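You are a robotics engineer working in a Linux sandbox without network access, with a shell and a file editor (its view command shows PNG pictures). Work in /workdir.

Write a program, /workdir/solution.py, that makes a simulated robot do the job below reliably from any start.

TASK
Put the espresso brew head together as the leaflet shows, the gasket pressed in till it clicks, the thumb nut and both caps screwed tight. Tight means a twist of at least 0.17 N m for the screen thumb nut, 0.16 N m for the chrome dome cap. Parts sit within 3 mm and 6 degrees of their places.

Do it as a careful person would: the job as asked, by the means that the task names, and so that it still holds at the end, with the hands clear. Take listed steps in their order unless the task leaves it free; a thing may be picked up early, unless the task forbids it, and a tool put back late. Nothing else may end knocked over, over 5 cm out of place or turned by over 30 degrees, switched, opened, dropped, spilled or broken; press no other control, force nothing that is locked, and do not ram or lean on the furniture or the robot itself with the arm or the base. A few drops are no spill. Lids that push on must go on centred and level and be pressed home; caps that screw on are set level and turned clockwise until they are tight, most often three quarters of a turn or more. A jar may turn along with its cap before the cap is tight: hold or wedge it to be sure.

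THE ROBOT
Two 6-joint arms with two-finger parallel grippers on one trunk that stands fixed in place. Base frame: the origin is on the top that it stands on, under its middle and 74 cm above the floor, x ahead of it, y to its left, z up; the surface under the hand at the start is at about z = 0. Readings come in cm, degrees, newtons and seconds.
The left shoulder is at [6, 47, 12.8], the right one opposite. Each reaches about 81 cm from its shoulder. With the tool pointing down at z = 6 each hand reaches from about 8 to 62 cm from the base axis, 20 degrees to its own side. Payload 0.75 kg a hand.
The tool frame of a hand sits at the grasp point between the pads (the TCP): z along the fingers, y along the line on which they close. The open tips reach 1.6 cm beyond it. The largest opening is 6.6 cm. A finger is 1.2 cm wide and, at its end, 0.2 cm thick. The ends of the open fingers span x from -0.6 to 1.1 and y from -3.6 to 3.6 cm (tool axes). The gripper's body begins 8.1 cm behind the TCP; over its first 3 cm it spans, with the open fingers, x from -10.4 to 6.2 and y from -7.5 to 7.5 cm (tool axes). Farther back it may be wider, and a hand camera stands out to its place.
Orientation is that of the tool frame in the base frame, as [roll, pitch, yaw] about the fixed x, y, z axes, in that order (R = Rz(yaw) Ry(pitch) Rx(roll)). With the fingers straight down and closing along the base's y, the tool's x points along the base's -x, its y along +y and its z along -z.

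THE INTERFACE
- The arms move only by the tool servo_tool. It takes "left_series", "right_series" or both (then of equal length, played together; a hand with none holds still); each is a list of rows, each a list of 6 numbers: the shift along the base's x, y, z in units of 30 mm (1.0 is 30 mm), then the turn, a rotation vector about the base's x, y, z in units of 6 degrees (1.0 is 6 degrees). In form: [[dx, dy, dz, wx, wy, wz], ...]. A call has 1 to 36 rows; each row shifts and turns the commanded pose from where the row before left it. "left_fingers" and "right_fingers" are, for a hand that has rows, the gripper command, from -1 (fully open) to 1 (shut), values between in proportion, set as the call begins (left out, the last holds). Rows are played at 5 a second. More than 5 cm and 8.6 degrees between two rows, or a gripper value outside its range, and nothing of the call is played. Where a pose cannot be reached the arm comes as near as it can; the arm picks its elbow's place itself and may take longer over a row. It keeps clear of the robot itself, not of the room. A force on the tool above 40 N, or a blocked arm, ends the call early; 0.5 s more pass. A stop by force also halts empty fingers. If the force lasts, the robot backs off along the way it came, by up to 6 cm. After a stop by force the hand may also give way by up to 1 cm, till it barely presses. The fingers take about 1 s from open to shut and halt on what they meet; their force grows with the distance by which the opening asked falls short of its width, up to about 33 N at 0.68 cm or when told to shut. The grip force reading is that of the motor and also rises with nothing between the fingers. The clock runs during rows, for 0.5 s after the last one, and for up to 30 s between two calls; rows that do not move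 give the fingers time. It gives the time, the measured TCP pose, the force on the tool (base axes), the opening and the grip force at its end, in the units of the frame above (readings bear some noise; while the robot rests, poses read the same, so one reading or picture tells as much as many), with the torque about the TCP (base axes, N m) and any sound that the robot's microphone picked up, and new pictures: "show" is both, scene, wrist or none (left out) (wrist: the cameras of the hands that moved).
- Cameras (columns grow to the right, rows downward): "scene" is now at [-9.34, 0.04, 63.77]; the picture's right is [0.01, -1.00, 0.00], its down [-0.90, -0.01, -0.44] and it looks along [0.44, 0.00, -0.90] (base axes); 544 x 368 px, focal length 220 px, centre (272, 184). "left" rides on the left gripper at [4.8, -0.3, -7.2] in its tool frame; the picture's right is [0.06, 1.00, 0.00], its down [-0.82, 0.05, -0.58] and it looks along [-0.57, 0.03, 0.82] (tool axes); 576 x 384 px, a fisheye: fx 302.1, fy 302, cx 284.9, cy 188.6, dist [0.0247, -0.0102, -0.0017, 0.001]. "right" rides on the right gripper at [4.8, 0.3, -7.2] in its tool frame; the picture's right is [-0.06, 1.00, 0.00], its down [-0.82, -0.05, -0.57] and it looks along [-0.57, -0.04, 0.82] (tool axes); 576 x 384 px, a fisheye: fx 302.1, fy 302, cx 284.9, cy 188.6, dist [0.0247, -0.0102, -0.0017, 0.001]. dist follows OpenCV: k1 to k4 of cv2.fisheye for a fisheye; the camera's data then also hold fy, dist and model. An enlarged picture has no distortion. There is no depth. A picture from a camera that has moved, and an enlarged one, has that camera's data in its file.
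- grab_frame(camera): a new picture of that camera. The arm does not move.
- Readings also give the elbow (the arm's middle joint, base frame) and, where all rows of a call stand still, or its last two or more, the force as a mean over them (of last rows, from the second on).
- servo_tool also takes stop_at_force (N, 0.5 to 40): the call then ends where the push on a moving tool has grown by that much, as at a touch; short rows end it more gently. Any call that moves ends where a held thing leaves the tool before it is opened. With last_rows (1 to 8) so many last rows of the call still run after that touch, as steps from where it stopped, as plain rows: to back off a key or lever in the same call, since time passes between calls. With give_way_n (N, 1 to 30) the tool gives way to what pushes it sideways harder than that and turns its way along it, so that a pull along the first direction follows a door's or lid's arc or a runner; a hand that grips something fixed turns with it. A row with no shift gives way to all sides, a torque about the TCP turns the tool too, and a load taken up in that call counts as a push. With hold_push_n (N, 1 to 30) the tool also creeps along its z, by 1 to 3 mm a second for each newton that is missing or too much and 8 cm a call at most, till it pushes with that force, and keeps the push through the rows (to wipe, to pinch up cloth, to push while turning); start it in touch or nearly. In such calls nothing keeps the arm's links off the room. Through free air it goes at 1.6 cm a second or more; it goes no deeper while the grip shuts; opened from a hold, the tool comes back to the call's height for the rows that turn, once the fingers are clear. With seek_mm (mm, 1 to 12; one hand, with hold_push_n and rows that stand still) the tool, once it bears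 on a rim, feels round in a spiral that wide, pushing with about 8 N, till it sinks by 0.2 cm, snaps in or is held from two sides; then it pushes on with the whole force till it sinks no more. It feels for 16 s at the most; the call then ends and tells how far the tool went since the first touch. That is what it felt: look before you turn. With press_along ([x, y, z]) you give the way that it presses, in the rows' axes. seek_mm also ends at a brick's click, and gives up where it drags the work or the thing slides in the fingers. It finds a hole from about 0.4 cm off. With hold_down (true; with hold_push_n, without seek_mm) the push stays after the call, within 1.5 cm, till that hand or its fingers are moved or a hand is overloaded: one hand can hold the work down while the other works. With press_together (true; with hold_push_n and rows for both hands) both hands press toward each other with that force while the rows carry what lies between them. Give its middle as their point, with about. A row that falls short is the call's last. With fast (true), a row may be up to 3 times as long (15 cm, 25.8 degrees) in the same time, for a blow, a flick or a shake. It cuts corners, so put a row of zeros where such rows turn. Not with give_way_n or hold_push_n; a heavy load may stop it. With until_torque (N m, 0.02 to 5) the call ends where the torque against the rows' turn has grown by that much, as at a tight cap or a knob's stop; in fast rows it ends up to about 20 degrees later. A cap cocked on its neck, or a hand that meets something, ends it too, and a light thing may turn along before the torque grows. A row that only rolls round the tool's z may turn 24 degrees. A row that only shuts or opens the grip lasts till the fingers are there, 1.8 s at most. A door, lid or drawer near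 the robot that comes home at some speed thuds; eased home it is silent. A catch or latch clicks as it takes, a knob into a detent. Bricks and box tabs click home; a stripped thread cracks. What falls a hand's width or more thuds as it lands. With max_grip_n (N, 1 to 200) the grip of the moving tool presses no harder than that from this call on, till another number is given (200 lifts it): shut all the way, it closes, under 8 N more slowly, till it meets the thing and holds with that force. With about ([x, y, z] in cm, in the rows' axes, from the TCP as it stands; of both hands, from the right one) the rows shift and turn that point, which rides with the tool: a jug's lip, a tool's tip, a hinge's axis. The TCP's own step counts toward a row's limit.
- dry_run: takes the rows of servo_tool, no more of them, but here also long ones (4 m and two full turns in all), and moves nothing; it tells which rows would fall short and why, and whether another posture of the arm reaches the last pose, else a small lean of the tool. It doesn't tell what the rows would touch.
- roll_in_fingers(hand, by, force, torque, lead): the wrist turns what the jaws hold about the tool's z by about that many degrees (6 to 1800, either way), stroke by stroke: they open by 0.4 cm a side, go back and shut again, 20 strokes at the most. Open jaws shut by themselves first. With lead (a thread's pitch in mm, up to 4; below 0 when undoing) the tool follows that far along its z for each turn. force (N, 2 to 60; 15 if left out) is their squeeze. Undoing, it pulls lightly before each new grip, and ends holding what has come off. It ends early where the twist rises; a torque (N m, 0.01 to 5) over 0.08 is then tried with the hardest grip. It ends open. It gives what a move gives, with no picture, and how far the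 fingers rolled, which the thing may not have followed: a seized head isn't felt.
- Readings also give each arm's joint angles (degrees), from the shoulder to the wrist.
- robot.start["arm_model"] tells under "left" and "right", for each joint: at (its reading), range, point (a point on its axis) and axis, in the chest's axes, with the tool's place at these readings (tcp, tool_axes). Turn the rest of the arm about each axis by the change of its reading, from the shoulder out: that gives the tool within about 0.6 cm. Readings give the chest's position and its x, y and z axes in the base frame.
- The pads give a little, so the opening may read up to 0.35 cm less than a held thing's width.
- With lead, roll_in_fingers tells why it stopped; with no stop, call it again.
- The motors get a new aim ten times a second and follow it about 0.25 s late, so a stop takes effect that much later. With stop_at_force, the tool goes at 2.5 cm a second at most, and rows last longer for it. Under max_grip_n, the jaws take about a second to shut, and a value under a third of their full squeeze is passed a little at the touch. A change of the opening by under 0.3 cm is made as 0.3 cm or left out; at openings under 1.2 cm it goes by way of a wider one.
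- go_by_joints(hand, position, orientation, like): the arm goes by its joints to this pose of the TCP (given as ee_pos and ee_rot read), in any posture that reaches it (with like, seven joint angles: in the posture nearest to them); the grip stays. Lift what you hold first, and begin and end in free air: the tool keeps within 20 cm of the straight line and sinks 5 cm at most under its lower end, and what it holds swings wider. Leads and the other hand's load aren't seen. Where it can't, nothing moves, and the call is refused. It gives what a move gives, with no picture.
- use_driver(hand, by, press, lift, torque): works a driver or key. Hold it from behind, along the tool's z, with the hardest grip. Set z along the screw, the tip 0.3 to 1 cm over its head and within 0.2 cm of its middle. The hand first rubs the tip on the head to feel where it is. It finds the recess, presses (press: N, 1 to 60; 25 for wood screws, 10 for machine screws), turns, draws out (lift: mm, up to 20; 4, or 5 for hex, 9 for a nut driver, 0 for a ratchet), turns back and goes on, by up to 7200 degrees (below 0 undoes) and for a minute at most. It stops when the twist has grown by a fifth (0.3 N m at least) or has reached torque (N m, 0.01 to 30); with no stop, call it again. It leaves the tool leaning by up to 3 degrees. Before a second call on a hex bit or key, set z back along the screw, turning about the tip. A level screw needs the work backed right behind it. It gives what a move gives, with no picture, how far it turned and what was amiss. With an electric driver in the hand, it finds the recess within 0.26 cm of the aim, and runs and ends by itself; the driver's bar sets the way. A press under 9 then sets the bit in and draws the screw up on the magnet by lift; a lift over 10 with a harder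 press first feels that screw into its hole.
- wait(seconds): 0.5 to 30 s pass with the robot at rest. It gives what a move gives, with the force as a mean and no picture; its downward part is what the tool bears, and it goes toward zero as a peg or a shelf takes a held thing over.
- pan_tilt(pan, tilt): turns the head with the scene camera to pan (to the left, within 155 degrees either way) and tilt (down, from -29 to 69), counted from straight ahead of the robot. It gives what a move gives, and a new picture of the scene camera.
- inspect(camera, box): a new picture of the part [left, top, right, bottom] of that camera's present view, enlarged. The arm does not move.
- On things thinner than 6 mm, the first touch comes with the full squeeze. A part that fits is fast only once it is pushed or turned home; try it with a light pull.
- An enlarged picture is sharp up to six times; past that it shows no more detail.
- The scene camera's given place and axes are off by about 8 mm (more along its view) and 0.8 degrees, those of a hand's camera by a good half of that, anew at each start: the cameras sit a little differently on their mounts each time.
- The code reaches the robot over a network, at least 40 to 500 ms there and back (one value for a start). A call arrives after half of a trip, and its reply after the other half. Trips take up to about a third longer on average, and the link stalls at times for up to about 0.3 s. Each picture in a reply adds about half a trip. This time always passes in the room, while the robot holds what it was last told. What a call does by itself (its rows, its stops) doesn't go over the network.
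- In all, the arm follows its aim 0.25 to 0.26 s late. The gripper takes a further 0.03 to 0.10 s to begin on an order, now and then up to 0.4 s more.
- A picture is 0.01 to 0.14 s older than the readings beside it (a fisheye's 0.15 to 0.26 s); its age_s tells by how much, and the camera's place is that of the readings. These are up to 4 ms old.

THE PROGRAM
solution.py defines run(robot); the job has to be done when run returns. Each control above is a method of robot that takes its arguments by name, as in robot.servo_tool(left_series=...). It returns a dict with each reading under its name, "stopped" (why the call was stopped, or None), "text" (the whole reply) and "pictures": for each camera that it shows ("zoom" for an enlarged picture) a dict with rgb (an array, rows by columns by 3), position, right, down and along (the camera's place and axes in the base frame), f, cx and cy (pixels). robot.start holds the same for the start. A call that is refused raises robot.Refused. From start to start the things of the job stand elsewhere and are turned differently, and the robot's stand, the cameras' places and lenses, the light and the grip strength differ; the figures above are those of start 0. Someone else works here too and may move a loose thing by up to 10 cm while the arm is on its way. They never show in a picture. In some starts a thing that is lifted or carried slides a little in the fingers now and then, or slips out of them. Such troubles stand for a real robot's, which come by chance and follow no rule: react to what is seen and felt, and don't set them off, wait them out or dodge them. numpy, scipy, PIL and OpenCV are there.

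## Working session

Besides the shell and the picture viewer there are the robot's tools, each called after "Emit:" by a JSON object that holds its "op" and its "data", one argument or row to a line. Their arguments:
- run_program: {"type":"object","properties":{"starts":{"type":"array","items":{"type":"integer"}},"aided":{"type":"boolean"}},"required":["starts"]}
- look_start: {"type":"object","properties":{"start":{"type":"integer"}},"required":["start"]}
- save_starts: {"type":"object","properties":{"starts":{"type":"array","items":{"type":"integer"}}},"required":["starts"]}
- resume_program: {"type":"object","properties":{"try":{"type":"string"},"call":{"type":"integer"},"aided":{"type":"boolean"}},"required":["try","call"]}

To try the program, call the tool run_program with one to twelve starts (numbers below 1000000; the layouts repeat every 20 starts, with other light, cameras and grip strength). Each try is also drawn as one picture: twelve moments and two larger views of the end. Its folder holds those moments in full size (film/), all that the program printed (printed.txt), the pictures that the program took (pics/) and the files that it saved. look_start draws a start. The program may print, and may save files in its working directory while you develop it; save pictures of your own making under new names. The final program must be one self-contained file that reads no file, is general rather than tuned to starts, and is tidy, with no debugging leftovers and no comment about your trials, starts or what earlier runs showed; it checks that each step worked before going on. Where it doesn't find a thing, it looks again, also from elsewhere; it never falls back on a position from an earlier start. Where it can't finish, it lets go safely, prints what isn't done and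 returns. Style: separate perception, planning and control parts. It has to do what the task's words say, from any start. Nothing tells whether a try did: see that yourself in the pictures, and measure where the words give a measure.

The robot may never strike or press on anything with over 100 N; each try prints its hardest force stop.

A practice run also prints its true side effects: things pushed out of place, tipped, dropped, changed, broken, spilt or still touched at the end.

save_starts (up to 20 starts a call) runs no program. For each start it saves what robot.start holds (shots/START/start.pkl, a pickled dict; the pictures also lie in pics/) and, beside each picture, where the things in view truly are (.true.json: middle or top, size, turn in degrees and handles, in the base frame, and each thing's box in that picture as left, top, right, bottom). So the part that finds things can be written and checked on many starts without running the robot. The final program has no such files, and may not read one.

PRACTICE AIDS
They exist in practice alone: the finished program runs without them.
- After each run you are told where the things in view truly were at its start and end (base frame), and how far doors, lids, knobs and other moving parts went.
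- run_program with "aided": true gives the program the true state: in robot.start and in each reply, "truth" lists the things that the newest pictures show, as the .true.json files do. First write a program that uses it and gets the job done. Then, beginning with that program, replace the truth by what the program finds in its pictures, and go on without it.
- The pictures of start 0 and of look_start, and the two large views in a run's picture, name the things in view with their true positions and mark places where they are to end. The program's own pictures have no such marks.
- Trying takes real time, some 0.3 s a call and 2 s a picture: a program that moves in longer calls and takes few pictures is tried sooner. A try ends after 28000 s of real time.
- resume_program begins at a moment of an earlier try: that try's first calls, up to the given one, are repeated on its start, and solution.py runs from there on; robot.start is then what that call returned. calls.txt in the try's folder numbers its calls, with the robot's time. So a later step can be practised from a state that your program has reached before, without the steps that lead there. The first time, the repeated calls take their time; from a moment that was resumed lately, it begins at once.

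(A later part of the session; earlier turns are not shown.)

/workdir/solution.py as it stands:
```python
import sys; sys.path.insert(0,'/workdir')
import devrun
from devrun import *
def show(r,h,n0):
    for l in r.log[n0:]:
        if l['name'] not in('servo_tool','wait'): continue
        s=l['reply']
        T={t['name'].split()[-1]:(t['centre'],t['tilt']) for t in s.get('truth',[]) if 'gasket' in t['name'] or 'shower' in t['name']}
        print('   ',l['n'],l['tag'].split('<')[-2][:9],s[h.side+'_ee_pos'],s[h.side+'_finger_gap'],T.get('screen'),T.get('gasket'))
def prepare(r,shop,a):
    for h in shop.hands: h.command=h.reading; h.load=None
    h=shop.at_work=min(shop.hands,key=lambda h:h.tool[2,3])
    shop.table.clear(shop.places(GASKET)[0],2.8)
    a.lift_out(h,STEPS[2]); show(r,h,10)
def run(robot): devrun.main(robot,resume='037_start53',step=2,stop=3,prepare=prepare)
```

```bash
cd /workdir && ls && wc -l src/*.py && cat build.py && cat devrun.py && cat dev_solution.py && cat tmp/inject_solution.py
```

```text
__pycache__
build.py
bundle.py
collect.py
dev.py
dev_solution.py
devrun.py
ed.py
exp.py
geo0.py
kin.py
lab.py
mont.py
pics
pr.py
probe1.py
rep.py
rp.py
rq.py
runs
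sheet.py
shots
sol.py
solution.py
src
st.py
start0
t1.py
t10.py
t11.py
t2.py
t3.py
t4.py
t5.py
t6.py
t7.py
t8.py
t9.py
tmp
tr.py
u1.py
u10.py
u2.py
u3.py
u4.py
u5.py
u6.py
u7.py
u8.py
u9.py
v1.py
v2.py
v3.py
v4.py
v5.py
vis.py
w1.py
w2.py
w3.py
w4.py
w5.py
w6.py
w7.py
w8.py
x1.py
x2.py
x3.py
y1.py
y10.py
y11.py
y12.py
y13.py
y14.py
y2.py
y3.py
y4.py
y5.py
y6.py
y7.py
y8.py
y9.py
   105 src/a_geometry.py
   125 src/b_things.py
   292 src/c_edges.py
   277 src/d_find.py
   215 src/e_astray.py
    94 src/f_arm.py
   439 src/g_plan.py
   258 src/h_control.py
   345 src/i_workshop.py
   422 src/j_job.py
  2572 total
import glob,sys
def build(out='/workdir/sol.py',extra=''):
    s=''.join(open(f).read() for f in sorted(glob.glob('/workdir/src/[a-z]_*.py')))
    open(out,'w').write(s+extra)
if __name__=='__main__': build()
"""dev helpers used from solution.py during practice"""
import pickle,time,sys,traceback,numpy as np,functools,io,os
import sol
from sol import *
np.set_printoptions(precision=2,suppress=True,linewidth=220)
cv2.setNumThreads(1)
USUAL=('time_s','left_ee','right_ee','left_contact','right_contact','left_mean','right_mean','left_torque','right_torque','left_finger_gap','right_finger_gap','left_gripper','right_gripper','left_joint angles','right_joint angles','left_elbow','right_elbow','chest','left joints allow','right joints allow','head pan','truth','stops so far')
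class Logged:
    def __init__(s,robot,base=0): s._r=robot; s.start=robot.start; s.Refused=robot.Refused; s.log=[]; s.state=robot.start; s.tag=''; s.base=base; s.truth={}
    def __getattr__(s,name):
        f=getattr(s._r,name)
        def call(**k):
            r=f(**k)
            if 'left_ee_pos' in r: s.state=r
            fr=sys._getframe(2); st=[]
            while fr and len(st)<8:
                if fr.f_code.co_filename.endswith('sol.py'): st.append(fr.f_code.co_name)
                fr=fr.f_back
            if name=='inspect':
                os.makedirs('own',exist_ok=True); cv2.imwrite('own/%03d.png'%(s.n+1),r['pictures']['zoom']['rgb'][...,::-1],[cv2.IMWRITE_PNG_COMPRESSION,1])
            slim=dict(r,pictures={c:{a:b for a,b in p.items() if a!='rgb'} for c,p in (r.get('pictures') or {}).items()})
            s.log.append(dict(n=s.n+1,name=name,tag=s.tag+' '+'<'.join(st),args=k,reply=slim,state={a:b for a,b in s.state.items() if a not in('pictures','truth','text')}))
            if name=='dry_run':
                if 'in reach' not in r['text'] and 0: print('   dry',s.n,'<'.join(st[:5]),r['text'][:130].split('short:')[-1])
            elif name!='inspect':
                odd=[x for x in r['text'].split('\n') if not x.startswith(USUAL) and 'torque grew' not in x]
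                if odd: print('   !! call',s.n,'<'.join(st[:4]),odd)
            return r
        return call
    @property
    def n(s): return s.base+len(s.log)
    def save(s): pickle.dump(s.log,open('log.pkl','wb'))
    def true(s,kind,near):
        key={'brass diffuser':'diffuser','shower screen':'shower','group gasket':'gasket','thumb nut':'nut','valve pin':'pin','valve spring':'spring','jet filter':'filter','dome cap':'cap','body':'body'}[getattr(kind,'name',kind)]
        for l in s.log[::-1][:3]:
            c=[t for t in l['reply'].get('truth',[]) if key in t['name']]
            if c:
                t=min(c,key=lambda t:norm(np.array(t['centre'][:2])-near[:2])); return f"T{t['centre'][:2]} z{t['foot_top_z']} tilt{t['tilt']}"+(f" yaw{t['yaw']}" if key=='body' or t['tilt']>5 else '')
        return ''
class P(pickle.Pickler):
    def persistent_id(s,o):
        if isinstance(o,Kind): return ('k',o.name)
        if isinstance(o,Shape):
            for k in KINDS:
                if k.shape is o: return ('s',k.name)
        if isinstance(o,Logged): return ('r','')
class U(pickle.Unpickler):
    robot=None
    def persistent_load(s,p):
        if p[0]=='r': return s.robot
        k=[k for k in KINDS if k.name==p[1]][0]; return k if p[0]=='k' else k.shape
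def checkpoint(shop,name):
    r=shop.link.robot; rd=shop.link.readings; shop.link.readings={a:b for a,b in rd.items() if a!='pictures'}
    P(open(f'ck_{name}.pkl','wb')).dump((shop,r.n)); shop.link.readings=rd
    print('== CK',name,'call',r.n,'t',rd['time_s'],'cpu %.0f'%time.process_time())
def restore(robot,path):
    u=U(open(path,'rb')); u.robot=robot; shop,n=u.load()
    shop.link.__dict__.setdefault('heard_click',bool(getattr(shop.link,'sounds',0) and len(shop.fitted)>2)); shop.__dict__.setdefault('astray',{}); shop.__dict__.setdefault('missed',[])
    if robot is not None:
        robot.base=n
        if 'left_ee_pos' in robot.start: shop.link.readings=robot.start
    return shop
last={}
def wrap_(owner,name,after,before=None):
    f=getattr(owner,name)
    @functools.wraps(f)
    def g(*a,**k):
        if before: before(*a,**k)
        try: out=f(*a,**k)
        except Setback as e:
            print('   setback in',name,':',e)
            raise
        if after: after(out,*a,**k)
        return out
    setattr(owner,name,g)
def instrument(r):
    def m(): return '%.2f'%last['fit'].matches[0] if last.get('fit') else '-'
    def m3(kind): return '%.2f'%max(f.matches[0] for f in last['fits'][-(1 if kind.shape.wire else 3):])
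    for n in('fit_part','fit_load'): wrap_(sol,n,lambda out,*a,**k:last.update(fit=out,fits=last.get('fits',[])[-2:]+[out]))
    fits=[]
    wrap_(sol,'fit_body',lambda out,*a,**k:fits.append(out))
    wrap_(sol,'refind_body',lambda out,*a,**k:last.update(body=max(fits[-3:],key=lambda f:sum(f.matches))))
    W,A,H=Workshop,Assembler,Hand
    wrap_(W,'see_part',lambda o,w,h,kind,place,reach:print('  %d part'%r.n,m3(kind),o,r.true(kind,place)))
    def ld(o,w,h,fresh=False):
        if h.load is None: print('  %d load LOST gap'%r.n,h.gap); return
        p=h.load.pose; print('  %d load'%r.n,m(),'gap',h.gap,'top',carry(p,UP*h.load.kind.shape.height),'axis',np.degrees(p[:2,2]).round(1),'foot',(h.tool@p)[:3,3],r.true(h.load.kind,h.tool[:3,3]))
    wrap_(W,'see_load',ld)
    def bd(o,w,h):
        f=last['body']; b=o[0] if isinstance(o,tuple) else o
        print('  %d body'%r.n,*(('NONE',np.round(f.matches,2),[int(c) for c in f.counts]) if b is None else (np.round(f.matches,2),[int(c) for c in f.counts],b[:3,3],'yaw %.1f'%heading(b[:3,0]),'tilt %.1f'%angle_between(b[:3,2],UP))),r.true('body',w.body[:3,3]))
    wrap_(W,'see_body',bd)
    wrap_(W,'see_on_body',lambda o,w,h,kind,body,foot,*a:print('  %d onbody'%r.n,m(),None if o is None else carry(inv(body),o[:3,3])-foot,'at %.2f'%foot[2],'' if o is None else 'tilt %.1f'%angle_between(o[:3,2],body[:3,2]),r.true(kind,carry(body,foot))))
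    wrap_(W,'search',None,lambda w,kind,near:print('  %d SEARCH'%r.n,kind.name,near))
    wrap_(A,'take',None,lambda a,h,g:print(' %d take'%r.n,h.side,g.kind.name,g.place,'RELAY' if g.fitter else '','twist %.0f lean %d cost %.1f'%(wrap(g.yaw-heading(g.place-SHOULDERS[h.side])),g.lean,g.cost)))
    wrap_(A,'put_down',lambda o,a,h,*x:print(' %d PUT DOWN'%r.n,h.side,h.tool[:3,3]))
    wrap_(H,'lower',lambda o,h,goal,*a,**k:print('  %d lowered left %.2f'%(r.n,o),'miss',h.miss(goal)[:2],'push %.1f'%h.push))
    wrap_(H,'stroke',lambda o,h,held,angle,t,**k:print('  %d stroke %d/%d'%(r.n,o[0],angle),h.side,o[1],'twist %.2f'%h.twist,'F',h.read('contact_force'),'gap',h.gap))
    def tg(o,h,held,angle,t):
        tw=[]
        for l in r.log[::-1]:
            if 'play<tighten' not in l['tag']: break
            tw.append(l['reply'][h.side+'_torque'][2])
        print('  %d tighten %.2f'%(r.n,o),'target %.2f'%t,tw[::-1],'gap',h.gap)
    wrap_(H,'tighten',tg)
    wrap_(H,'seek',lambda o,h:print('  %d SEEK'%r.n,(h.tool@h.load.pose)[:3,3]))
    def pr(o,a,h,step):
        print('  %d pressed'%r.n,[(l['reply'].get(h.side+'_mean force'),l['reply']['heard']) for l in r.log if l['reply'].get('heard') and 'press' in l['tag']])
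    wrap_(A,'press',pr)
    def fr(kind,f): return 'None' if f is None else '%s tilt %.0f yaw %.0f'%(middle_of(kind.shape,f),angle_between(f[:3,2],UP),heading(f[:3,2]))
    wrap_(W,'suspects',lambda o,w,kind,near,whole_table:print('  %d suspects'%r.n,whole_table,o[:,:2].round(0).tolist()))
    wrap_(W,'examine',lambda o,w,kind,point:print('  %d examine'%r.n,point.mean(0),'%.2f'%o[0],fr(kind,o[1]),r.true(kind,point.mean(0)),'cpu %.0f'%time.process_time()))
    wrap_(W,'track_down',lambda o,w,kind:print('  %d TRACKED'%r.n,kind.name,fr(kind,o)))
    wrap_(W,'see_stray',lambda o,w,h,kind,f,reach:print('  %d stray'%r.n,m(),fr(kind,o),r.true(kind,f[:3,3])))
    wrap_(A,'grab',lambda o,a,h,g:print(' %d grabbed'%r.n,o,'gap',h.gap),lambda a,h,g:print(' %d grab'%r.n,h.side,g.kind.name,'cost %.1f width %.1f -> posture %d'%(g.cost,g.width,g.posture),'stance',stance_of(h.side,g.tool()),'cpu %.0f'%time.process_time()))
    def start(a,step): r.tag=str(STEPS.index(step)); checkpoint(a.shop,r.tag); print('STEP',r.tag,step.text)
    wrap_(A,'do',None,start)
def inject(r,chance,steps=range(9),mode=None):
    """test of the recovery: opens the fingers somewhere on the way"""
    rng=np.random.default_rng(int(abs(r.start['left_ee_pos'][0]*1000+r.start['right_ee_pos'][1]*7000))); seen=set(); old=Assembler.hover
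    def hover(a,hand,step):
        k=STEPS.index(step); shop=a.shop
        if k in seen: return old(a,hand,step)
        seen.add(k)
        if k not in steps or rng.uniform()>chance: return old(a,hand,step)
        how=mode or rng.choice(['way']*6+['hover'])
        if how=='way':
            yaws=plan_on_body(hand.model,shop.room(),step,hand.load.pose)
            if not yaws: return old(a,hand,step)
            goal=leaned_into_reach(hand.model,holding(hand.load.pose,carry(shop.body,step.foot(max(step.entry+2.3,10.6))),yaws[0][1]))
            way=shop.way_to(hand,goal); n=max(1,int(len(way)*rng.uniform(0.0,1.0)))
            hand.follow(way[:n],rest=0); rest=way[n:n+2]
        else: old(a,hand,step); rest=[]
        load,hand.load=hand.load,None; at=hand.tool@load.pose
        hand.follow(rest,rest=4,**{hand.side+'_fingers':-1.0}); hand.set_gap(0,15)
        r.wait(seconds=2)
        print(' %d INJECT'%r.n,how,step.kind.name,at[:3,3])
        raise Lost(load.kind,at)
    Assembler.hover=hover
def main(robot,resume=None,step=0,stop=99,prepare=None,drops=None):
    r=Logged(robot); instrument(r)
    if drops: inject(r,*drops)
    try:
        if resume is None and stop==99: return sol.run(r)
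        if resume is None: shop=Workshop(r); shop.survey()
        else: shop=restore(r,f'/workdir/runs/{resume}/ck_{step}.pkl')
        a=Assembler(shop)
        if prepare: prepare(r,shop,a)
        for s in STEPS[step:stop]: a.do(s)
        shop.park(); print('dev done')
    except Exception:
        print('CRASH',traceback.format_exc())
    finally:
        r.save(); print(' '*2600+'\n'+'calls',r.n,'pics',sum(l['name']=='inspect' for l in r.log),'cpu %.0f'%time.process_time())
import sys; sys.path.insert(0,'/workdir')
import devrun
def run(robot): devrun.main(robot)
import sys; sys.path.insert(0,'/workdir')
import devrun
def run(robot): devrun.main(robot,drops=(0.7,))
```

```bash
cd /workdir && cat src/j_job.py
```

```text
# ======================================================================================
# The job
# ======================================================================================

LIGHT_GRIP, HARDEST_GRIP, HARDEST_PRESS = 4, 200, 36    # N
# Torques in N m beyond the wrist's friction: the aim, what is accepted, and where a stroke ends.
AIM, TIGHT, SNUG = 0.25, 0.21, 0.12
RING_TWISTS = (0, 60, -60, 30)      # of the hand over the gasket, tried in turn


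class Assembler:
    def __init__(self, shop):
        self.shop = shop
        self.tried = {model: [] for model in shop.models}   # the tool's poses in the grips so far
        self.lifts = 0      # of the gasket out of its seat

    def do(self, step):
        """Carries out one step of the leaflet and checks it."""
        shop, setbacks = self.shop, []
        while len(setbacks) < 14 and all(setbacks.count(each) < 6 for each in setbacks):
            try:
                self.empty_hands()
                body = shop.body if self.lies_in_place(step) else self.insert(self.fetch(step), step)
                # Till it has been seen in its seat, the part counts as astray near there.
                shop.astray[step.kind] = body @ pose(step.foot(step.let_go))
                if step.pitch:
                    self.screw(shop.at_work, step, body)
                shop.at_work.let_go()
                if step.pressed:
                    self.press(shop.at_work, step)
                self.check_seat(step)
                shop.book(step)
                return
            except Setback as setback:
                self.note(setback)
                setbacks.append(str(setback))
        raise Trouble("too many attempts failed")

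    def redo(self, step):
        """Checks an earlier step anew, and carries it out again if its part has left its seat."""
        self.shop.unbook(step)
        self.do(step)

    def note(self, setback):
        print(f"Setback: {setback}.")
        if isinstance(setback, Lost):
            self.shop.astray[setback.kind] = setback.frame

    def fetch(self, step):
        """Gets the step's part into a hand that can fit it, by way of the table if need be."""
        shop = self.shop
        if step.kind in shop.astray:
            self.retrieve(step.kind)
            if step.pressed:    # it may have dragged along the part that it goes round
                self.redo(STEPS[STEPS.index(step) - 1])
        for _ in range(3):
            if not shop.places(step.kind):
                shop.search(step.kind, (shop.at_work or shop.hands[0]).tool[:3, 3])
            grips = best_first(plan_step(shop.models, shop.room(place), step, place)
                               for place in shop.places(step.kind))
            grip = next(filter(self.is_promising, grips), None)
            if grip is None:
                raise shop.miss(step.kind, shop.places(step.kind)[0])
            hand = shop.hand_of(grip.model)
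            self.take(hand, grip)
            if grip.fitter is None:
                return hand
            self.hand_over(hand, grip.fitter, step)
        raise Setback("no hand could take it as needed")

    def is_promising(self, grip):
        """Whether the robot lets an arm take this grip, and one like it has not failed twice."""
        tried, tool = self.tried[grip.model], grip.tool()
        steps = [step_between(other, tool) for other in tried]
        if sum(norm(step[:3]) < 1.5 and norm(step[3:]) < 10 for step in steps) > 1:
            return False
        possible = self.shop.can_work_at(self.shop.hand_of(grip.model), tool)
        tried += [] if possible else [tool, tool]
        return possible

    def take(self, hand, grip):
        shop, kind = self.shop, grip.kind
        self.tried[grip.model].append(grip.tool())
        above = raised(grip.tool(), 6.5 - kind.shape.height + kind.depth)
        shop.travel(hand, leaned_into_reach(hand.model, above))
        hand.set_gap(opening_for(kind))
        shop.look_at_table(hand)
        place = min(shop.places(kind), key=lambda each: norm(each - grip.place), default=None)
        if place is None or norm(place - grip.place) > 2.0:
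            raise Setback(f"the {kind.name} is not where it was seen")
        place = shop.see_part(hand, kind, place, 1.0)
        hand.approach(raised(grip.tool(place), kind.depth + 0.6), 0.2, 0.4)
        place = shop.see_part(hand, kind, place, 0.4)
        hand.settle(grip.tool(place), 0.1, 0.12)
        hand.set_gap(0, kind.force)
        if not hand.holds(kind):
            hand.set_gap(opening_for(kind))
            hand.rise(4)
            raise shop.miss(kind, place)
        shop.table.clear(place, kind.shape.radius)
        hand.load = Load(kind, inv(hand.tool) @ pose(place, turn(UP * grip.yaw)), hand.gap)
        shop.see_load(hand, fresh=True)

    def find_room(self, model, kind, rest, suits=lambda frame: True, others=()):
        """A free place and facing to put a part down at; suits judges the pose of its rest there."""
        shop, room = self.shop, self.shop.room()
        hand = shop.hand_of(model)
        for place in free_places(room, {model, *others}, flat(hand.tool[:3, 3]))[:40:2]:
            for _, yaw in plan_on_table(model, room, kind, place, rest):
                if suits(pose(place, turn(UP * yaw))) and shop.can_work_at(hand, holding(rest, place, yaw)):
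                    return place, yaw
        return None

    def put_down(self, hand, room):
        """Puts the load down at a place and facing that find_room gave."""
        shop, load = self.shop, hand.load
        if room is None:
            raise Trouble(f"there is no free place for the {load.kind.name}")
        place, yaw = room
        shop.travel(hand, leaned_into_reach(hand.model, holding(load.rest, place + UP * 3, yaw)))
        shop.see_load(hand)
        hand.approach(holding(load.rest, place + UP * 0.8, yaw), 0.3, 0.3)
        if hand.lower(holding(load.rest, place - UP * 0.6, yaw), 3.0) > 1.2:
            shop.table.bare &= norm(Room.CELLS - place, axis=-1) > 2
            raise Setback(f"the {load.kind.name} did not get down to the table")
        if load.kind in shop.astray:
            shop.astray[load.kind] = hand.tool @ load.pose
        else:
            shop.table.add_part(load.kind, (hand.tool @ load.pose)[:3, 3])
        hand.let_go(back=2.0 * (load.posture != UPRIGHT))

    def hand_over(self, hand, fitter, step):
        """Stands the load where another grip, by the fitter's arm, can take it for the step."""
        kind, room = hand.load.kind, self.shop.room()
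        leans = fitting_leans(fitter, room, step)
        takes = cache(lambda *place: any(plan_grips(fitter, room, kind, np.array(place), leans)))
        self.put_down(hand, self.find_room(hand.model, kind, hand.load.rest,
                                           lambda rest: takes(*rest[:3, 3]), [fitter]))

    def empty_hands(self):
        for hand in self.shop.hands * 3:
            if hand.load is not None:
                try:
                    self.put_down(hand, self.find_room(hand.model, hand.load.kind, hand.load.rest))
                except Setback as setback:
                    self.note(setback)

    def retrieve(self, kind):
        """Finds a part that has gone astray and stands it upright on the table."""
        shop = self.shop
        for _ in range(6):
            frame = shop.track_down(kind)
            if kind.reversible and posture_of(frame) == UPSIDE_DOWN:
                frame = turned_over(kind.shape, frame)
            shop.table.forget(middle_of(kind.shape, frame))
            if self.stands_ready(kind, frame):
                shop.table.add_part(kind, frame[:3, 3])
                del shop.astray[kind]
                return
            rescues = plan_rescues(shop.models, shop.room(closely=True), kind, frame)
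            for rescue in filter(self.is_promising, sorted(rescues, key=lambda plan: plan.cost)):
                found = self.room_after(rescue)
                if found is not None:
                    break
            else:
                raise Trouble(f"the {kind.name} lies where no hand can take it")
            hand = shop.hand_of(rescue.model)
            self.grab(hand, rescue)
            self.put_down(hand, found)
        raise Trouble(f"the {kind.name} could not be stood upright")

    def stands_ready(self, kind, frame):
        """Whether a part stands upright on the table, where a hand can take it in the usual way."""
        place, room, leans = frame[:3, 3], self.shop.room(), dict.fromkeys(LEANS, 0)
        return (angle_between(frame[:3, 2], UP) < 1 and abs(place[2]) < 0.1
                and any(any(plan_grips(model, room, kind, place, leans)) for model in self.shop.models))

    def room_after(self, rescue):
        """Where to put a rescued part down so that it is upright, or the next grip gets it nearer."""
        shop, room = self.shop, self.shop.room()
        rest = resting(rescue.kind.shape, rescue.held, rescue.posture)

        def gets_on(frame):
            if rescue.posture == UPRIGHT:
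                return True
            part = frame @ inv(rest) @ rescue.held
            sequels = plan_rescues(shop.models, room, rescue.kind, part, rescue.posture - 1)
            return len(list(islice(sequels, 3))) > 2

        return self.find_room(rescue.model, rescue.kind, rest, gets_on)

    def grab(self, hand, rescue):
        """Takes a part that has gone astray."""
        shop, kind, frame = self.shop, rescue.kind, rescue.frame
        self.tried[rescue.model].append(rescue.tool())
        shop.travel(hand, raised(rescue.tool(back=2), 3))
        hand.set_gap(rescue.width + RESCUE_PLAY)
        frame = shop.see_stray(hand, kind, frame, 1.0)
        hand.approach(rescue.tool(frame, back=2), 0.2, 0.3)
        frame = shop.see_stray(hand, kind, frame, 0.4)
        try:
            hand.settle(rescue.tool(frame), 0.12, 0.2)
            hand.set_gap(0, kind.force)
            if not max(0.2, rescue.width - 0.6) < hand.gap < rescue.width + 0.45:
                raise Setback(f"the fingers did not find the {kind.name}")
        except Setback:
            shop.missed.append(middle_of(kind.shape, frame))
            hand.let_go()
            raise
        hand.load = Load(kind, inv(hand.tool) @ frame, hand.gap, rescue.posture)

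    def hover(self, hand, step):
        """Brings the load over its place. Gives the body as seen from there, and the facing."""
        shop, blind = self.shop, []
        for _ in range(6):
            yaws = [yaw for _, yaw in plan_on_body(hand.model, shop.room(), step, hand.load.pose)
                    if all(abs(wrap(yaw - other)) > 35 for other in blind)]
            if not yaws:
                break
            foot = carry(shop.body, step.foot(max(step.entry + 2.3, 10.6)))
            shop.travel(hand, leaned_into_reach(hand.model, holding(hand.load.pose, foot, yaws[0])))
            shop.see_load(hand)
            body = shop.see_body(hand)
            if body is None:
                blind.append(yaws[0])
                if len(blind) == 2:
                    shop.search_body(hand)
            elif norm(flat(carry(body, step.site) - foot)) < 1.5:
                return body, yaws[0]
        raise Setback("the hand found no good place over the brew head")

    def insert(self, hand, step):
        """Lowers the load into its place. Gives the body's pose."""
        deep_enough = step.let_go + 0.25 if step.pitch else max(step.let_go + 0.25, step.entry - 0.8)
        end = step.let_go - 0.4 if step.pitch else step.let_go
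        for ahead, aside in ((0, 0), (0, 0), (0.13, 0), (-0.13, 0), (0, 0.13), (0, -0.13)):
            body, yaw = self.hover(hand, step)
            shift = turn(UP * yaw) @ [ahead, aside, 0]
            start, goal = (holding(hand.load.pose, carry(body, step.foot(z)) + shift, yaw, body[:3, 2])
                           for z in (step.entry + 0.6, end))
            hand.approach(start, 0.07, 0.25)
            hand.lower(goal)
            if step.close_fit and end - hand.miss(goal)[2] > deep_enough:
                hand.seek()
            if end - hand.miss(goal)[2] < deep_enough:
                return body
            hand.rise(2)
            if step.close_fit:
                break
        raise Setback("it would not go in")

    def lies_in_place(self, step):
        """Whether the step's part, gone astray, proves to be where the fingers would have left it."""
        shop = self.shop
        top = carry(shop.body, step.foot(step.seat + step.kind.shape.height))
        if step.kind not in shop.astray or norm(flat(shop.astray[step.kind][:3, 3] - top)) > 4:
            return False
        return sum(shop.see_in_place(hand, step, step.let_go) for hand in shop.circle(top)) > 1

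    def check_seat(self, step):
        shop = self.shop
        top = carry(shop.body, step.foot(step.seat + step.kind.shape.height))
        lookers = chain([shop.at_work], shop.circle(top))
        if not any(shop.see_in_place(hand, step, step.seat) for hand in lookers):
            raise Setback(f"the {step.kind.name} does not sit in its place")

    def press(self, hand, step):
        """Presses a ring home with both fingertips, till it clicks."""
        link, on_wall, in_vain = self.shop.link, 2 * abs(step.kind.axis[1]) - 0.16, 0
        for twist in RING_TWISTS:
            goal = None if link.heard_click or in_vain > 1 else self.over_ring(hand, step, twist, on_wall)
            if goal is None:
                continue
            if hand.lower(raised(goal, -0.5)) < 0.5 + 0.25:
                for _ in range(25):
                    if link.heard_click or hand.push > HARDEST_PRESS or hand.step_down(goal, 0.3)["stopped"]:
                        break
                in_vain += 1
            hand.follow([raised(goal, 3)], pace=1.0)
        if not link.heard_click:
            if in_vain > 1:
                self.lift_out(hand, step)
            raise Setback(f"the {step.kind.name} did not click")

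    def over_ring(self, hand, step, twist, gap):
        """Opens the fingers just over a ring in its seat. Gives the pose level with its top, or None."""
        shop, top = self.shop, step.foot(step.seat + step.kind.shape.height)
        tool = plan_press(hand.model, shop.room(), carry(shop.body, top), twist)
        if tool is None:
            return None
        shop.travel(hand, leaned_into_reach(hand.model, raised(tool, 4)))
        hand.set_gap(gap)
        body = shop.see_body(hand)
        if body is None:
            return None
        goal = pose(carry(body, top) - carry(tool, TIPS)) @ tool
        hand.approach(raised(goal, 0.9), 0.07, 0.25)
        return goal

    def lift_out(self, hand, step):
        """Hangs a ring that does not click on the stud, to be turned over: it takes one way up only.

        In its seat it offers only its outside to the fingers, and so it can be held only round the stud.
        """
        shop, shape = self.shop, step.kind.shape
        if self.lifts == 3:
            raise Trouble("it does not click under a firm push")
        self.lifts += 1
        for twist in RING_TWISTS:
            goal = self.over_ring(hand, step, twist, OPEN)
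            if goal is not None:
                hand.lower(raised(goal, -0.9), 3.0)
                hand.set_gap(0, LIGHT_GRIP)
                hand.ease_up(raised(goal, 1.1))
                aside = pose(1.6 * flat(goal[:3, 0])) @ raised(goal, 1.1)
                hand.nudge(hand.miss(aside) * [1, 1, 0, 0, 0, 0], pace=0.5, rest=2)
                hand.let_go()
                shop.astray[step.kind] = turned_over(shape, pose(carry(aside, TIPS) - UP * shape.height))
                return

    def screw(self, hand, step, body):
        """Screws down a part that stands on its thread, stroke by stroke, till it is tight."""
        if hand.load is None:
            hand, body, held = self.regrip(None, step, body, step.let_go, 0)
        else:
            held, hand.load = hand.load.pose, None
            hand.set_gap(0, HARDEST_GRIP)
        needed = 360 * (step.let_go - step.seat) / step.pitch
        turned, running, snug, slips, slipped = 0.0, [0.04], False, 0, False
        while turned < 1.5 * needed + 360 and slips < 8:
            angle = free_turn(hand.model, self.shop.room(), hand.tool, held)
            if angle < 30 or slipped:
                body = pose(flat((hand.tool @ held)[:3, 3] - carry(body, step.site))) @ body
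                height = max(step.let_go - step.pitch * turned / 360, step.seat)
                hand.let_go(step.kind.depth + 1.0)
                hand, body, held = self.regrip(hand, step, body, height, 12 * (slips % 3))
                turned, slipped = turned + 5, False
            elif not snug:
                options = {} if turned else {"hold_push_n": 3}
                turned_now, snug = hand.stroke(held, angle, SNUG, **options)
                turned += max(turned_now, 20)
                if not snug:
                    running.append(hand.twist)
            else:
                friction = max(np.median(running), 0.02)
                torque = hand.tighten(held, angle, AIM + friction) - friction
                if torque > TIGHT:
                    return
                snug = slipped = torque > 0.08
                slips += slipped
        hand.let_go()
        raise Setback(f"the {step.kind.name} does not get tight")

    def regrip(self, hand, step, body, height, shift):
        """Grips a threaded part on its axis, with the handier arm, ready for a long stroke.

        hand is the one that is open just above the part, if there is one.
        """
        shop, kind = self.shop, step.kind
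        for attempt in range(4):
            foot = carry(body, step.foot(height))
            plans = {each: plan_stroke(each.model, shop.room(), kind, foot) for each in shop.hands}
            best = min(plans, key=lambda each: plans[each][0] + 1.5 * (each is not hand))
            _, held, yaw = plans[best]
            if held is None:
                raise Trouble("there is no room to turn it")
            yaw -= shift + 25 * attempt
            if best is hand and not attempt:
                above = holding(held, foot + UP * (kind.depth + 1.0), yaw)
                hand.follow(sweep(hand.side, hand.tool, leaned_into_reach(hand.model, above)), rest=2)
            else:
                hand = best
                shop.travel(hand, leaned_into_reach(hand.model, holding(held, foot + UP * 4.5, yaw)))
                hand.set_gap(opening_for(kind))
                body = shop.see_body(hand)
                if body is None:
                    shop.search_body(hand)
                    body = shop.body
                    continue
                hand.approach(holding(held, carry(body, step.foot(height + kind.depth + 1.0)), yaw), 0.3, 0.4)
            part = shop.see_on_body(hand, kind, body, step.foot(height))
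            if part is not None:
                hand.approach(holding(held, part[:3, 3], yaw, body[:3, 2]), 0.1, 0.2)
                hand.set_gap(0, HARDEST_GRIP)
                if hand.holds(kind):
                    return hand, body, held
                hand.set_gap(opening_for(kind))
                hand.rise(3)
        raise Setback(f"the {kind.name} could not be gripped on its thread")

    def finish(self):
        """Sets down what is held and takes the hands away."""
        shop = self.shop
        for action in (self.empty_hands, self.open_hand, shop.park, shop.park):
            try:
                action()
            except (Trouble, Setback, shop.link.robot.Refused) as trouble:
                print(f"While clearing up: {trouble}.")

    def open_hand(self):
        hand = self.shop.at_work
        if hand is not None and hand.load is None and hand.read("gripper_force") > 3:
            hand.let_go()


def run(robot):
    shop = Workshop(robot)
    assembler = Assembler(shop)
    done = 0
    try:
        shop.survey()
        for step in STEPS:
            assembler.do(step)
            done += 1
    except (Trouble, Setback, robot.Refused) as trouble:
        print(f"Stopped at '{STEPS[done].text}': {trouble}.")
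        print("Not done:", "; ".join(step.text for step in STEPS[done:]))
    else:
        print("The brew head is put together.")
    assembler.finish()
```

```bash
cd /workdir && awk 'length>110 {print FILENAME": "FNR}' src/*.py; python3 tmp/lint.py | head -20; python3 build.py; cat solution.py; cat src/i_workshop.py
```

```text
unused local ys box_corners 104
unused local zs box_corners 104
unused local radius coil_outline 304
unused local half_gap finger_corners 370
unused local eye lambda 533
unused local size fit_part 598
unused local body add_look 743
unused local place forget 760
unused local kinds forget 760
unused local radius hide_brew_head 827
unused local margin band 863
unused local way band 863
unused local floor fine 934
unused local floor calibrate 1084
unused local apart_from __init__ 1209
unused local side between_stances 1247
unused local points routes 1257
unused local room lookouts_round 1279
unused local bearing lookouts_round 1279
unused local held plan_on_body 1346
import sys; sys.path.insert(0,'/workdir')
import devrun
from devrun import *
def show(r,h,n0):
    for l in r.log[n0:]:
        if l['name'] not in('servo_tool','wait'): continue
        s=l['reply']
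        T={t['name'].split()[-1]:(t['centre'],t['tilt']) for t in s.get('truth',[]) if 'gasket' in t['name'] or 'shower' in t['name']}
        print('   ',l['n'],l['tag'].split('<')[-2][:9],s[h.side+'_ee_pos'],s[h.side+'_finger_gap'],T.get('screen'),T.get('gasket'))
def prepare(r,shop,a):
    for h in shop.hands: h.command=h.reading; h.load=None
    h=shop.at_work=min(shop.hands,key=lambda h:h.tool[2,3])
    shop.table.clear(shop.places(GASKET)[0],2.8)
    a.lift_out(h,STEPS[2]); show(r,h,10)
def run(robot): devrun.main(robot,resume='037_start53',step=2,stop=3,prepare=prepare)


# ======================================================================================
# The workshop: what is known of it, and the trips and looks that keep that up to date
# ======================================================================================

# Places and facings of the left hand, mirrored for the right one.
SURVEY = (((30, 38, 34), -90), ((20, 20, 33), -150), ((32, 17, 31), -90), ((40, 24, 32), -30))
PARK = (26, 46, 28)
# Where a camera looks at the body from: back toward its shoulder, aside, height, and its roll.
BODY_VIEWS = ((5, 0, 33, 0), (14, 12, 30, 35), (14, -12, 34, -35), (21, 0, 38, 0))
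# Where on the brew head the middle of a fallen part may come to lie, in patches for one look each.
PERCHES = (box_corners((-7.2, -3.8), (-1.7, 1.7), (6.8,)),
           np.array([(-0.6, 0, 6.8), (2.2, 0, 8.0)]),
           np.array([(5.1, 0, 7.0), (8.0, 0, 8.0), (10.5, 0, 7.0)]))
PLAUSIBLE, CONVINCING = 1.1, 1.3    # scores of a part that was found any way up


def for_side(side, position, yaw=0.0):
    """A fingers-down pose that is given for the left hand."""
    sign = np.sign(SHOULDERS[side][1])
    return pose(np.multiply(position, [1, sign, 1]), fingers_down(yaw * sign))


class Workshop:
    def __init__(self, robot):
        self.link = Link(robot)
        self.hands = [Hand(self.link, side) for side in SHOULDERS]
        self.models = [hand.model for hand in self.hands]
        self.at_work = None     # the hand that is out of its parking place
        self.table = Table()
        self.body = None
        self.sightings = []
        self.loose = [step.kind for step in STEPS]
        self.fitted = []        # (place on the body, shape)
        self.astray = {}        # kind: the pose in which such a part was last known
        self.missed = []        # the places where a part was sought in vain

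    def hand_of(self, model):
        return self.hands[self.models.index(model)]

    def room(self, apart_from=None, closely=False):
        return Room(self.table, self.body, self.fitted, apart_from, closely)

    def places(self, kind):
        """Where the loose parts of a kind are thought to stand."""
        return [place for each, place in zip(self.loose, self.table.assign(self.loose))
                if each is kind and place is not None]

    def way_to(self, hand, goal, beyond=()):
        """Poses up to the travelling height, round to above a goal and down to it; or None.

        The arm has to be free to go on from there through the poses beyond.
        """
        if self.at_work is not hand:
            self.park()
        here = hand.model.true_pose(hand.command)
        up, over = (leaned_into_reach(hand.model, raised(tool, max(0, TRAVEL_HEIGHT - tool[2, 3])))
                    for tool in (here, goal))
        for route in routes(hand.model, self.room(), up, over):
            if hand.would_clear([up, *route, goal, *beyond]):
                return [up, *route, goal]
        return None

    def can_work_at(self, hand, tool):
        """Whether a hand gets to a pose, with some room to move there."""
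        around = [pose(0.6 * towards(yaw) - 0.3 * UP) @ tool for yaw in (0, 90, 180, 270)]
        return self.way_to(hand, tool, around) is not None

    def travel(self, hand, goal):
        shift = step_between(hand.tool, goal)
        near = self.at_work is hand and norm(shift[:2]) < 1.0 and norm(shift[3:]) < 20
        way = [goal] if near else self.way_to(hand, goal)
        if way is not None:
            self.at_work = hand
            hand.follow(way, rest=2)
        if way is None or norm(hand.miss(goal)[:3]) > 3:
            self.untangle(hand)
            raise Setback("the arm did not get there")

    def untangle(self, hand):
        """Frees an arm that has run into the ends of its joints."""
        goal = for_side(hand.side, PARK)
        if self.way_to(hand, goal) is None and hand.tool[2, 3] > TRAVEL_HEIGHT - 3:
            hand.swing_to(goal)

    def park(self):
        if self.at_work is not None:
            self.travel(self.at_work, for_side(self.at_work.side, PARK))
        self.at_work = None

    def survey(self):
        """Looks over the table with both hands, calibrates the arms and finds the things."""
        for hand in self.hands:
            x, y, _ = hand.tool[:3, 3]
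            hand.follow([pose((min(x, 33), y, 31), fingers_down(0))], rest=0)
            self.at_work = hand
            self.park()
        looks = []
        for hand in self.hands:
            own = []
            for position, yaw in SURVEY:
                with suppress(Setback):
                    self.travel(hand, for_side(hand.side, position, yaw))
                    own.append((hand.look(masked=False), hand.reading))
            tips = [find_tips(view, hand.model.given_mount, hand.gap) for view, _ in own]
            tips = [point for point in tips if point is not None]
            if not tips:
                raise Trouble("the fingers could not be seen")
            hand.model.tips_seen = np.median(tips, axis=0)
            own = [(hand.without_fingers(view), reading) for view, reading in own]
            self.calibrate(hand, own)
            looks += [(hand.model, *look) for look in own]
        for model, view, reading in looks:
            self.table.add_look(view, model.camera(reading), self.body)

    def view_body(self, hand, body, behind, aside, height, roll):
        """Goes to one of the viewpoints round the body. Gives the point that it looks at."""
        middle = carry(body, UP * 2.5)
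        back = unit(flat(SHOULDERS[hand.side] - middle))
        for extra in range(0, 30, 2):
            eye = flat(middle) + (behind + extra) * back + aside * np.cross(UP, back) + height * UP
            eye[0] = max(eye[0], 16)
            goal = viewpoint(hand.model, eye, middle, roll)
            if overreach(hand.model, goal) < -1:
                break
        with suppress(Setback):     # a look from near there will do
            self.travel(hand, goal)
        return middle

    def calibrate(self, hand, looks):
        """Views the body from several sides, which shows the arm's errors."""
        rough = self.body
        if rough is None:
            _, rough = max((spot_board(view, hand.model.camera(reading)) for view, reading in looks),
                           key=lambda found: found[0])
        missed = []
        for viewing in BODY_VIEWS:
            middle = self.view_body(hand, rough if self.body is None else self.body, *viewing)
            view = hand.look(middle, 16 if self.seen_by(hand) else 19)
            if not self.sight_body(hand, view, hand.reading):
                missed.append((view, hand.reading))
        if not self.seen_by(hand):
            raise Trouble("the brew head could not be found")
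        for view, reading in missed + looks:
            self.sight_body(hand, view, reading)

    def seen_by(self, hand):
        return any(sighting.model is hand.model for sighting in self.sightings)

    def sight_body(self, hand, view, reading):
        camera = hand.model.camera(reading)
        fit = None
        if self.seen_by(hand):
            guess = inv(camera) @ self.body
            ends = carry(guess, box_corners((-8, 8), (0,), (6,)))
            if guess[2, 3] < 5 or not view.shows(view.pixels(ends)).all():
                return False
            fit = refind_body(view, guess)
        fit = fit or find_body(view, camera)
        if fit is None:
            return False
        self.sightings.append(Sighting(hand.model, reading, fit))
        self.body = calibrate(self.models, self.sightings,
                              camera @ fit.frame if self.body is None else self.body)
        return True

    def look_at_table(self, hand):
        self.table.add_look(hand.look(), hand.camera, self.body)

    def tour(self, near, whole_table):
        """Takes hands to look round a place, or over the whole table. Yields each as it gets there."""
        hands = sorted(self.hands, key=lambda hand: norm(SHOULDERS[hand.side] - near))
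        lookouts = [(hands[0], tool) for tool in lookouts_round(hands[0].model, self.room(), near)]
        if whole_table:
            lookouts = [(hand, for_side(hand.side, *place)) for hand in hands for place in SURVEY]
        for hand, tool in lookouts:
            if self.way_to(hand, tool) is not None:
                self.travel(hand, tool)
                hand.set_gap(OPEN)
                yield hand

    def search(self, kind, near):
        """Looks for a standing part of this kind. If there is none, it has gone astray."""
        for whole_table in (False, True):
            for hand in self.tour(near, whole_table):
                self.look_at_table(hand)
                if self.places(kind):
                    return
        raise Lost(kind, pose(near))

    def miss(self, kind, place):
        """The setback of not finding a part at its place; the second time it has gone astray."""
        again = any(norm(flat(place - other)) < 2.5 for other in self.missed)
        self.table.forget(place, [kind])
        self.missed.append(place)
        return Lost(kind, pose(place)) if again else Setback(f"the {kind.name} is not where it was seen")

    def suspects(self, kind, near, whole_table):
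        """Looks for a part that has gone astray. Gives the likeliest places of its middle."""
        others = list(self.loose)
        others.remove(kind)
        known = [place for place in self.table.assign(others) if place is not None]
        seen = []
        for hand in self.tour(near, whole_table):
            view, camera = hand.look(), hand.camera
            hide_brew_head(view, inv(camera) @ self.body, self.fitted)
            seen += suspects_in(view, camera, kind, self.body)
        rated = []
        for point, likeness in gather(seen):
            newness = 0.7 if floor_under(point, self.body) else 0.1 + self.table.bareness(point)
            taken = any(norm(flat(point - place)) < 2.0 for place in known)
            nearness = np.exp(-norm(flat(point - near)) / 25)
            rated.append((likeness * newness * nearness * (0.1 if taken else 1), point))
        rated.sort(key=lambda each: -each[0])
        return np.reshape([point for rating, point in rated[:3] if rating > 0.04], (-1, 3))

    def circle(self, point):
        """Takes a hand to look closely at a point from several sides. Yields it at each."""
        room, count = self.room(), 0
        for hand in sorted(self.hands, key=lambda hand: abs(norm(flat(point - SHOULDERS[hand.side])) - 36)):
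            for tool in close_lookouts(hand.model, room, point):
                if count < 3 and self.can_work_at(hand, tool):
                    self.travel(hand, tool)
                    hand.set_gap(OPEN)
                    count += 1
                    yield hand
            if count > 1:
                break

    def examine(self, kind, points):
        """The score and the pose of a part near one of these neighbouring points, from close looks."""
        middle = points.mean(0)
        radius = 4.8 + norm(points - middle, axis=1).max()
        looks = [(hand.look(middle, radius), hand.camera) for hand in self.circle(middle)]
        found = [find_any_way_up(looks, kind, point, self.astray[kind][:3, 2]) for point in points if looks]
        return max(found, key=lambda each: each[0], default=(0.0, None))

    def hiding_places(self, kind):
        """Where a part that has gone astray may be: near by, on the brew head or anywhere else."""
        near = middle_of(kind.shape, self.astray[kind])
        yield from self.suspects(kind, near, whole_table=False)[:, None]
        perches = [carry(self.body, patch) for patch in PERCHES]
        perches.sort(key=lambda patch: norm(patch.mean(0) - near))
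        yield from (patch for patch in perches if norm(flat(patch.mean(0) - near)) < 15)
        yield from self.suspects(kind, near, whole_table=True)[:, None]

    def track_down(self, kind):
        """The pose of a part that has gone astray."""
        examined, best = [], (PLAUSIBLE, None)
        for points in self.hiding_places(kind):
            middle = points.mean(0)
            failures = sum(norm(flat(middle - place)) < 2.0 for place in self.missed)
            if failures < 4 and all(norm(middle - other) > 1.5 for other in examined):
                examined.append(middle)
                best = max(best, self.examine(kind, points), key=lambda found: found[0])
                if best[0] > CONVINCING:
                    break
        if best[1] is None:
            raise Trouble(f"the {kind.name} could not be found")
        frame = same_way_up(kind.shape, best[1], self.astray[kind]) if kind is GASKET else best[1]
        return come_to_rest(kind, frame, self.body)

    def see_part(self, hand, kind, place, reach):
        """Where a part near this place on the table stands, from a close look."""
        shape = kind.shape
        view = hand.look(place + UP * shape.height / 2, shape.radius + shape.height / 4 + reach + 0.4)
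        spread = [1, 1, 0.02 if shape.wire else 0.1, 0.4, 0.4, 0.01]
        fit = max((fit_part(view, inv(hand.camera) @ pose(flat(place) + UP * z), shape, reach, spread)
                   for z in ((0,) if shape.wire else (0, -0.25, 0.25))), key=lambda each: each.matches[0])
        if fit.matches[0] < 0.4:
            raise self.miss(kind, place)
        return (hand.camera @ fit.frame)[:3, 3]

    def see_stray(self, hand, kind, frame, reach):
        """The pose of a part that lies about as given, from a close look."""
        shape = kind.shape
        view = hand.look(middle_of(shape, frame), np.hypot(shape.radius, shape.height / 2) + reach + 0.5)
        finder = Finder([(view, hand.camera)], shape, frame, reach, [0.0])
        _, rough = finder.rough([frame[:3, 2]])[0]
        return finder.fine(rough, [0.3, 0.3, 0.3, 1, 1, 0.01])[1]

    def see_load(self, hand, fresh=False):
        """Finds out how a part sits in the fingers: fresh from the table, or after it may have slid."""
        kind, held = hand.load.kind, hand.load.pose
        shape = kind.shape
        view = hand.look(middle_of(shape, hand.tool @ held), shape.radius + shape.height / 3 + 0.8)
        mount = hand.model.mount()
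        fit = fit_load(view, mount, kind, held, fresh)
        if fit.matches[0] > 0.3:
            hand.load.pose = mount @ fit.frame

    def see_body(self, hand):
        """The body's pose as this hand's camera sees it from here, or None."""
        view, camera = hand.look(), hand.camera
        if hand.load is not None:
            hand.without_load(view)
        fit = refind_body(view, inv(camera) @ self.body, self.fitted, (1, 1, 0.3, 0.7, 0.7, 2))
        if fit is None:
            return None
        self.body = standing(camera @ fit.frame)
        return camera @ fit.frame

    def search_body(self, hand):
        for viewing in BODY_VIEWS:
            view = hand.look(self.view_body(hand, self.body, *viewing), 22)
            if hand.load is not None:
                hand.without_load(view)
            fit = (refind_body(view, inv(hand.camera) @ self.body, self.fitted)
                   or find_body(view, hand.camera, self.fitted))
            if fit is not None:
                self.body = standing(hand.camera @ fit.frame)
                return
        raise Trouble("the brew head could not be found again")

    def see_on_body(self, hand, kind, body, foot):
        """The pose of a part that should stand at foot on the body; None if it is not about there."""
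        shape = kind.shape
        guess = body @ pose(foot)
        view = hand.look(carry(guess, UP * shape.height * 0.7), shape.radius + shape.height / 4 + 1.0)
        others = [(place - foot, other) for place, other in (*BODY, *self.fitted)]
        fit = fit_part(view, inv(hand.camera) @ guess, shape, 0.5, [0.15, 0.15, 0.3, 1, 1, 0.01], others)
        return hand.camera @ fit.frame if fit.matches[0] > 0.4 else None

    def see_in_place(self, hand, step, highest):
        """Whether a hand sees the step's part in its place, its foot between its seat and this height."""
        body = self.see_body(hand)
        foot = step.foot((step.seat + highest) / 2)
        part = None if body is None else self.see_on_body(hand, step.kind, body, foot)
        if part is None:
            return False
        off = carry(inv(body), part[:3, 3]) - foot
        doubt = 0.7 if step.kind.shape.wire else 0.35
        return norm(off[:2]) < 0.45 and abs(off[2]) < doubt + (highest - step.seat) / 2

    def book(self, step):
        """Notes that a step is done."""
        self.loose.remove(step.kind)
        self.astray.pop(step.kind, None)
        self.fitted.append((step.foot(step.seat), step.kind.shape))

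    def unbook(self, step):
        """Notes that the last step that was done is in doubt."""
        self.loose.append(step.kind)
        self.astray[step.kind] = self.body @ pose(self.fitted.pop()[0])
```

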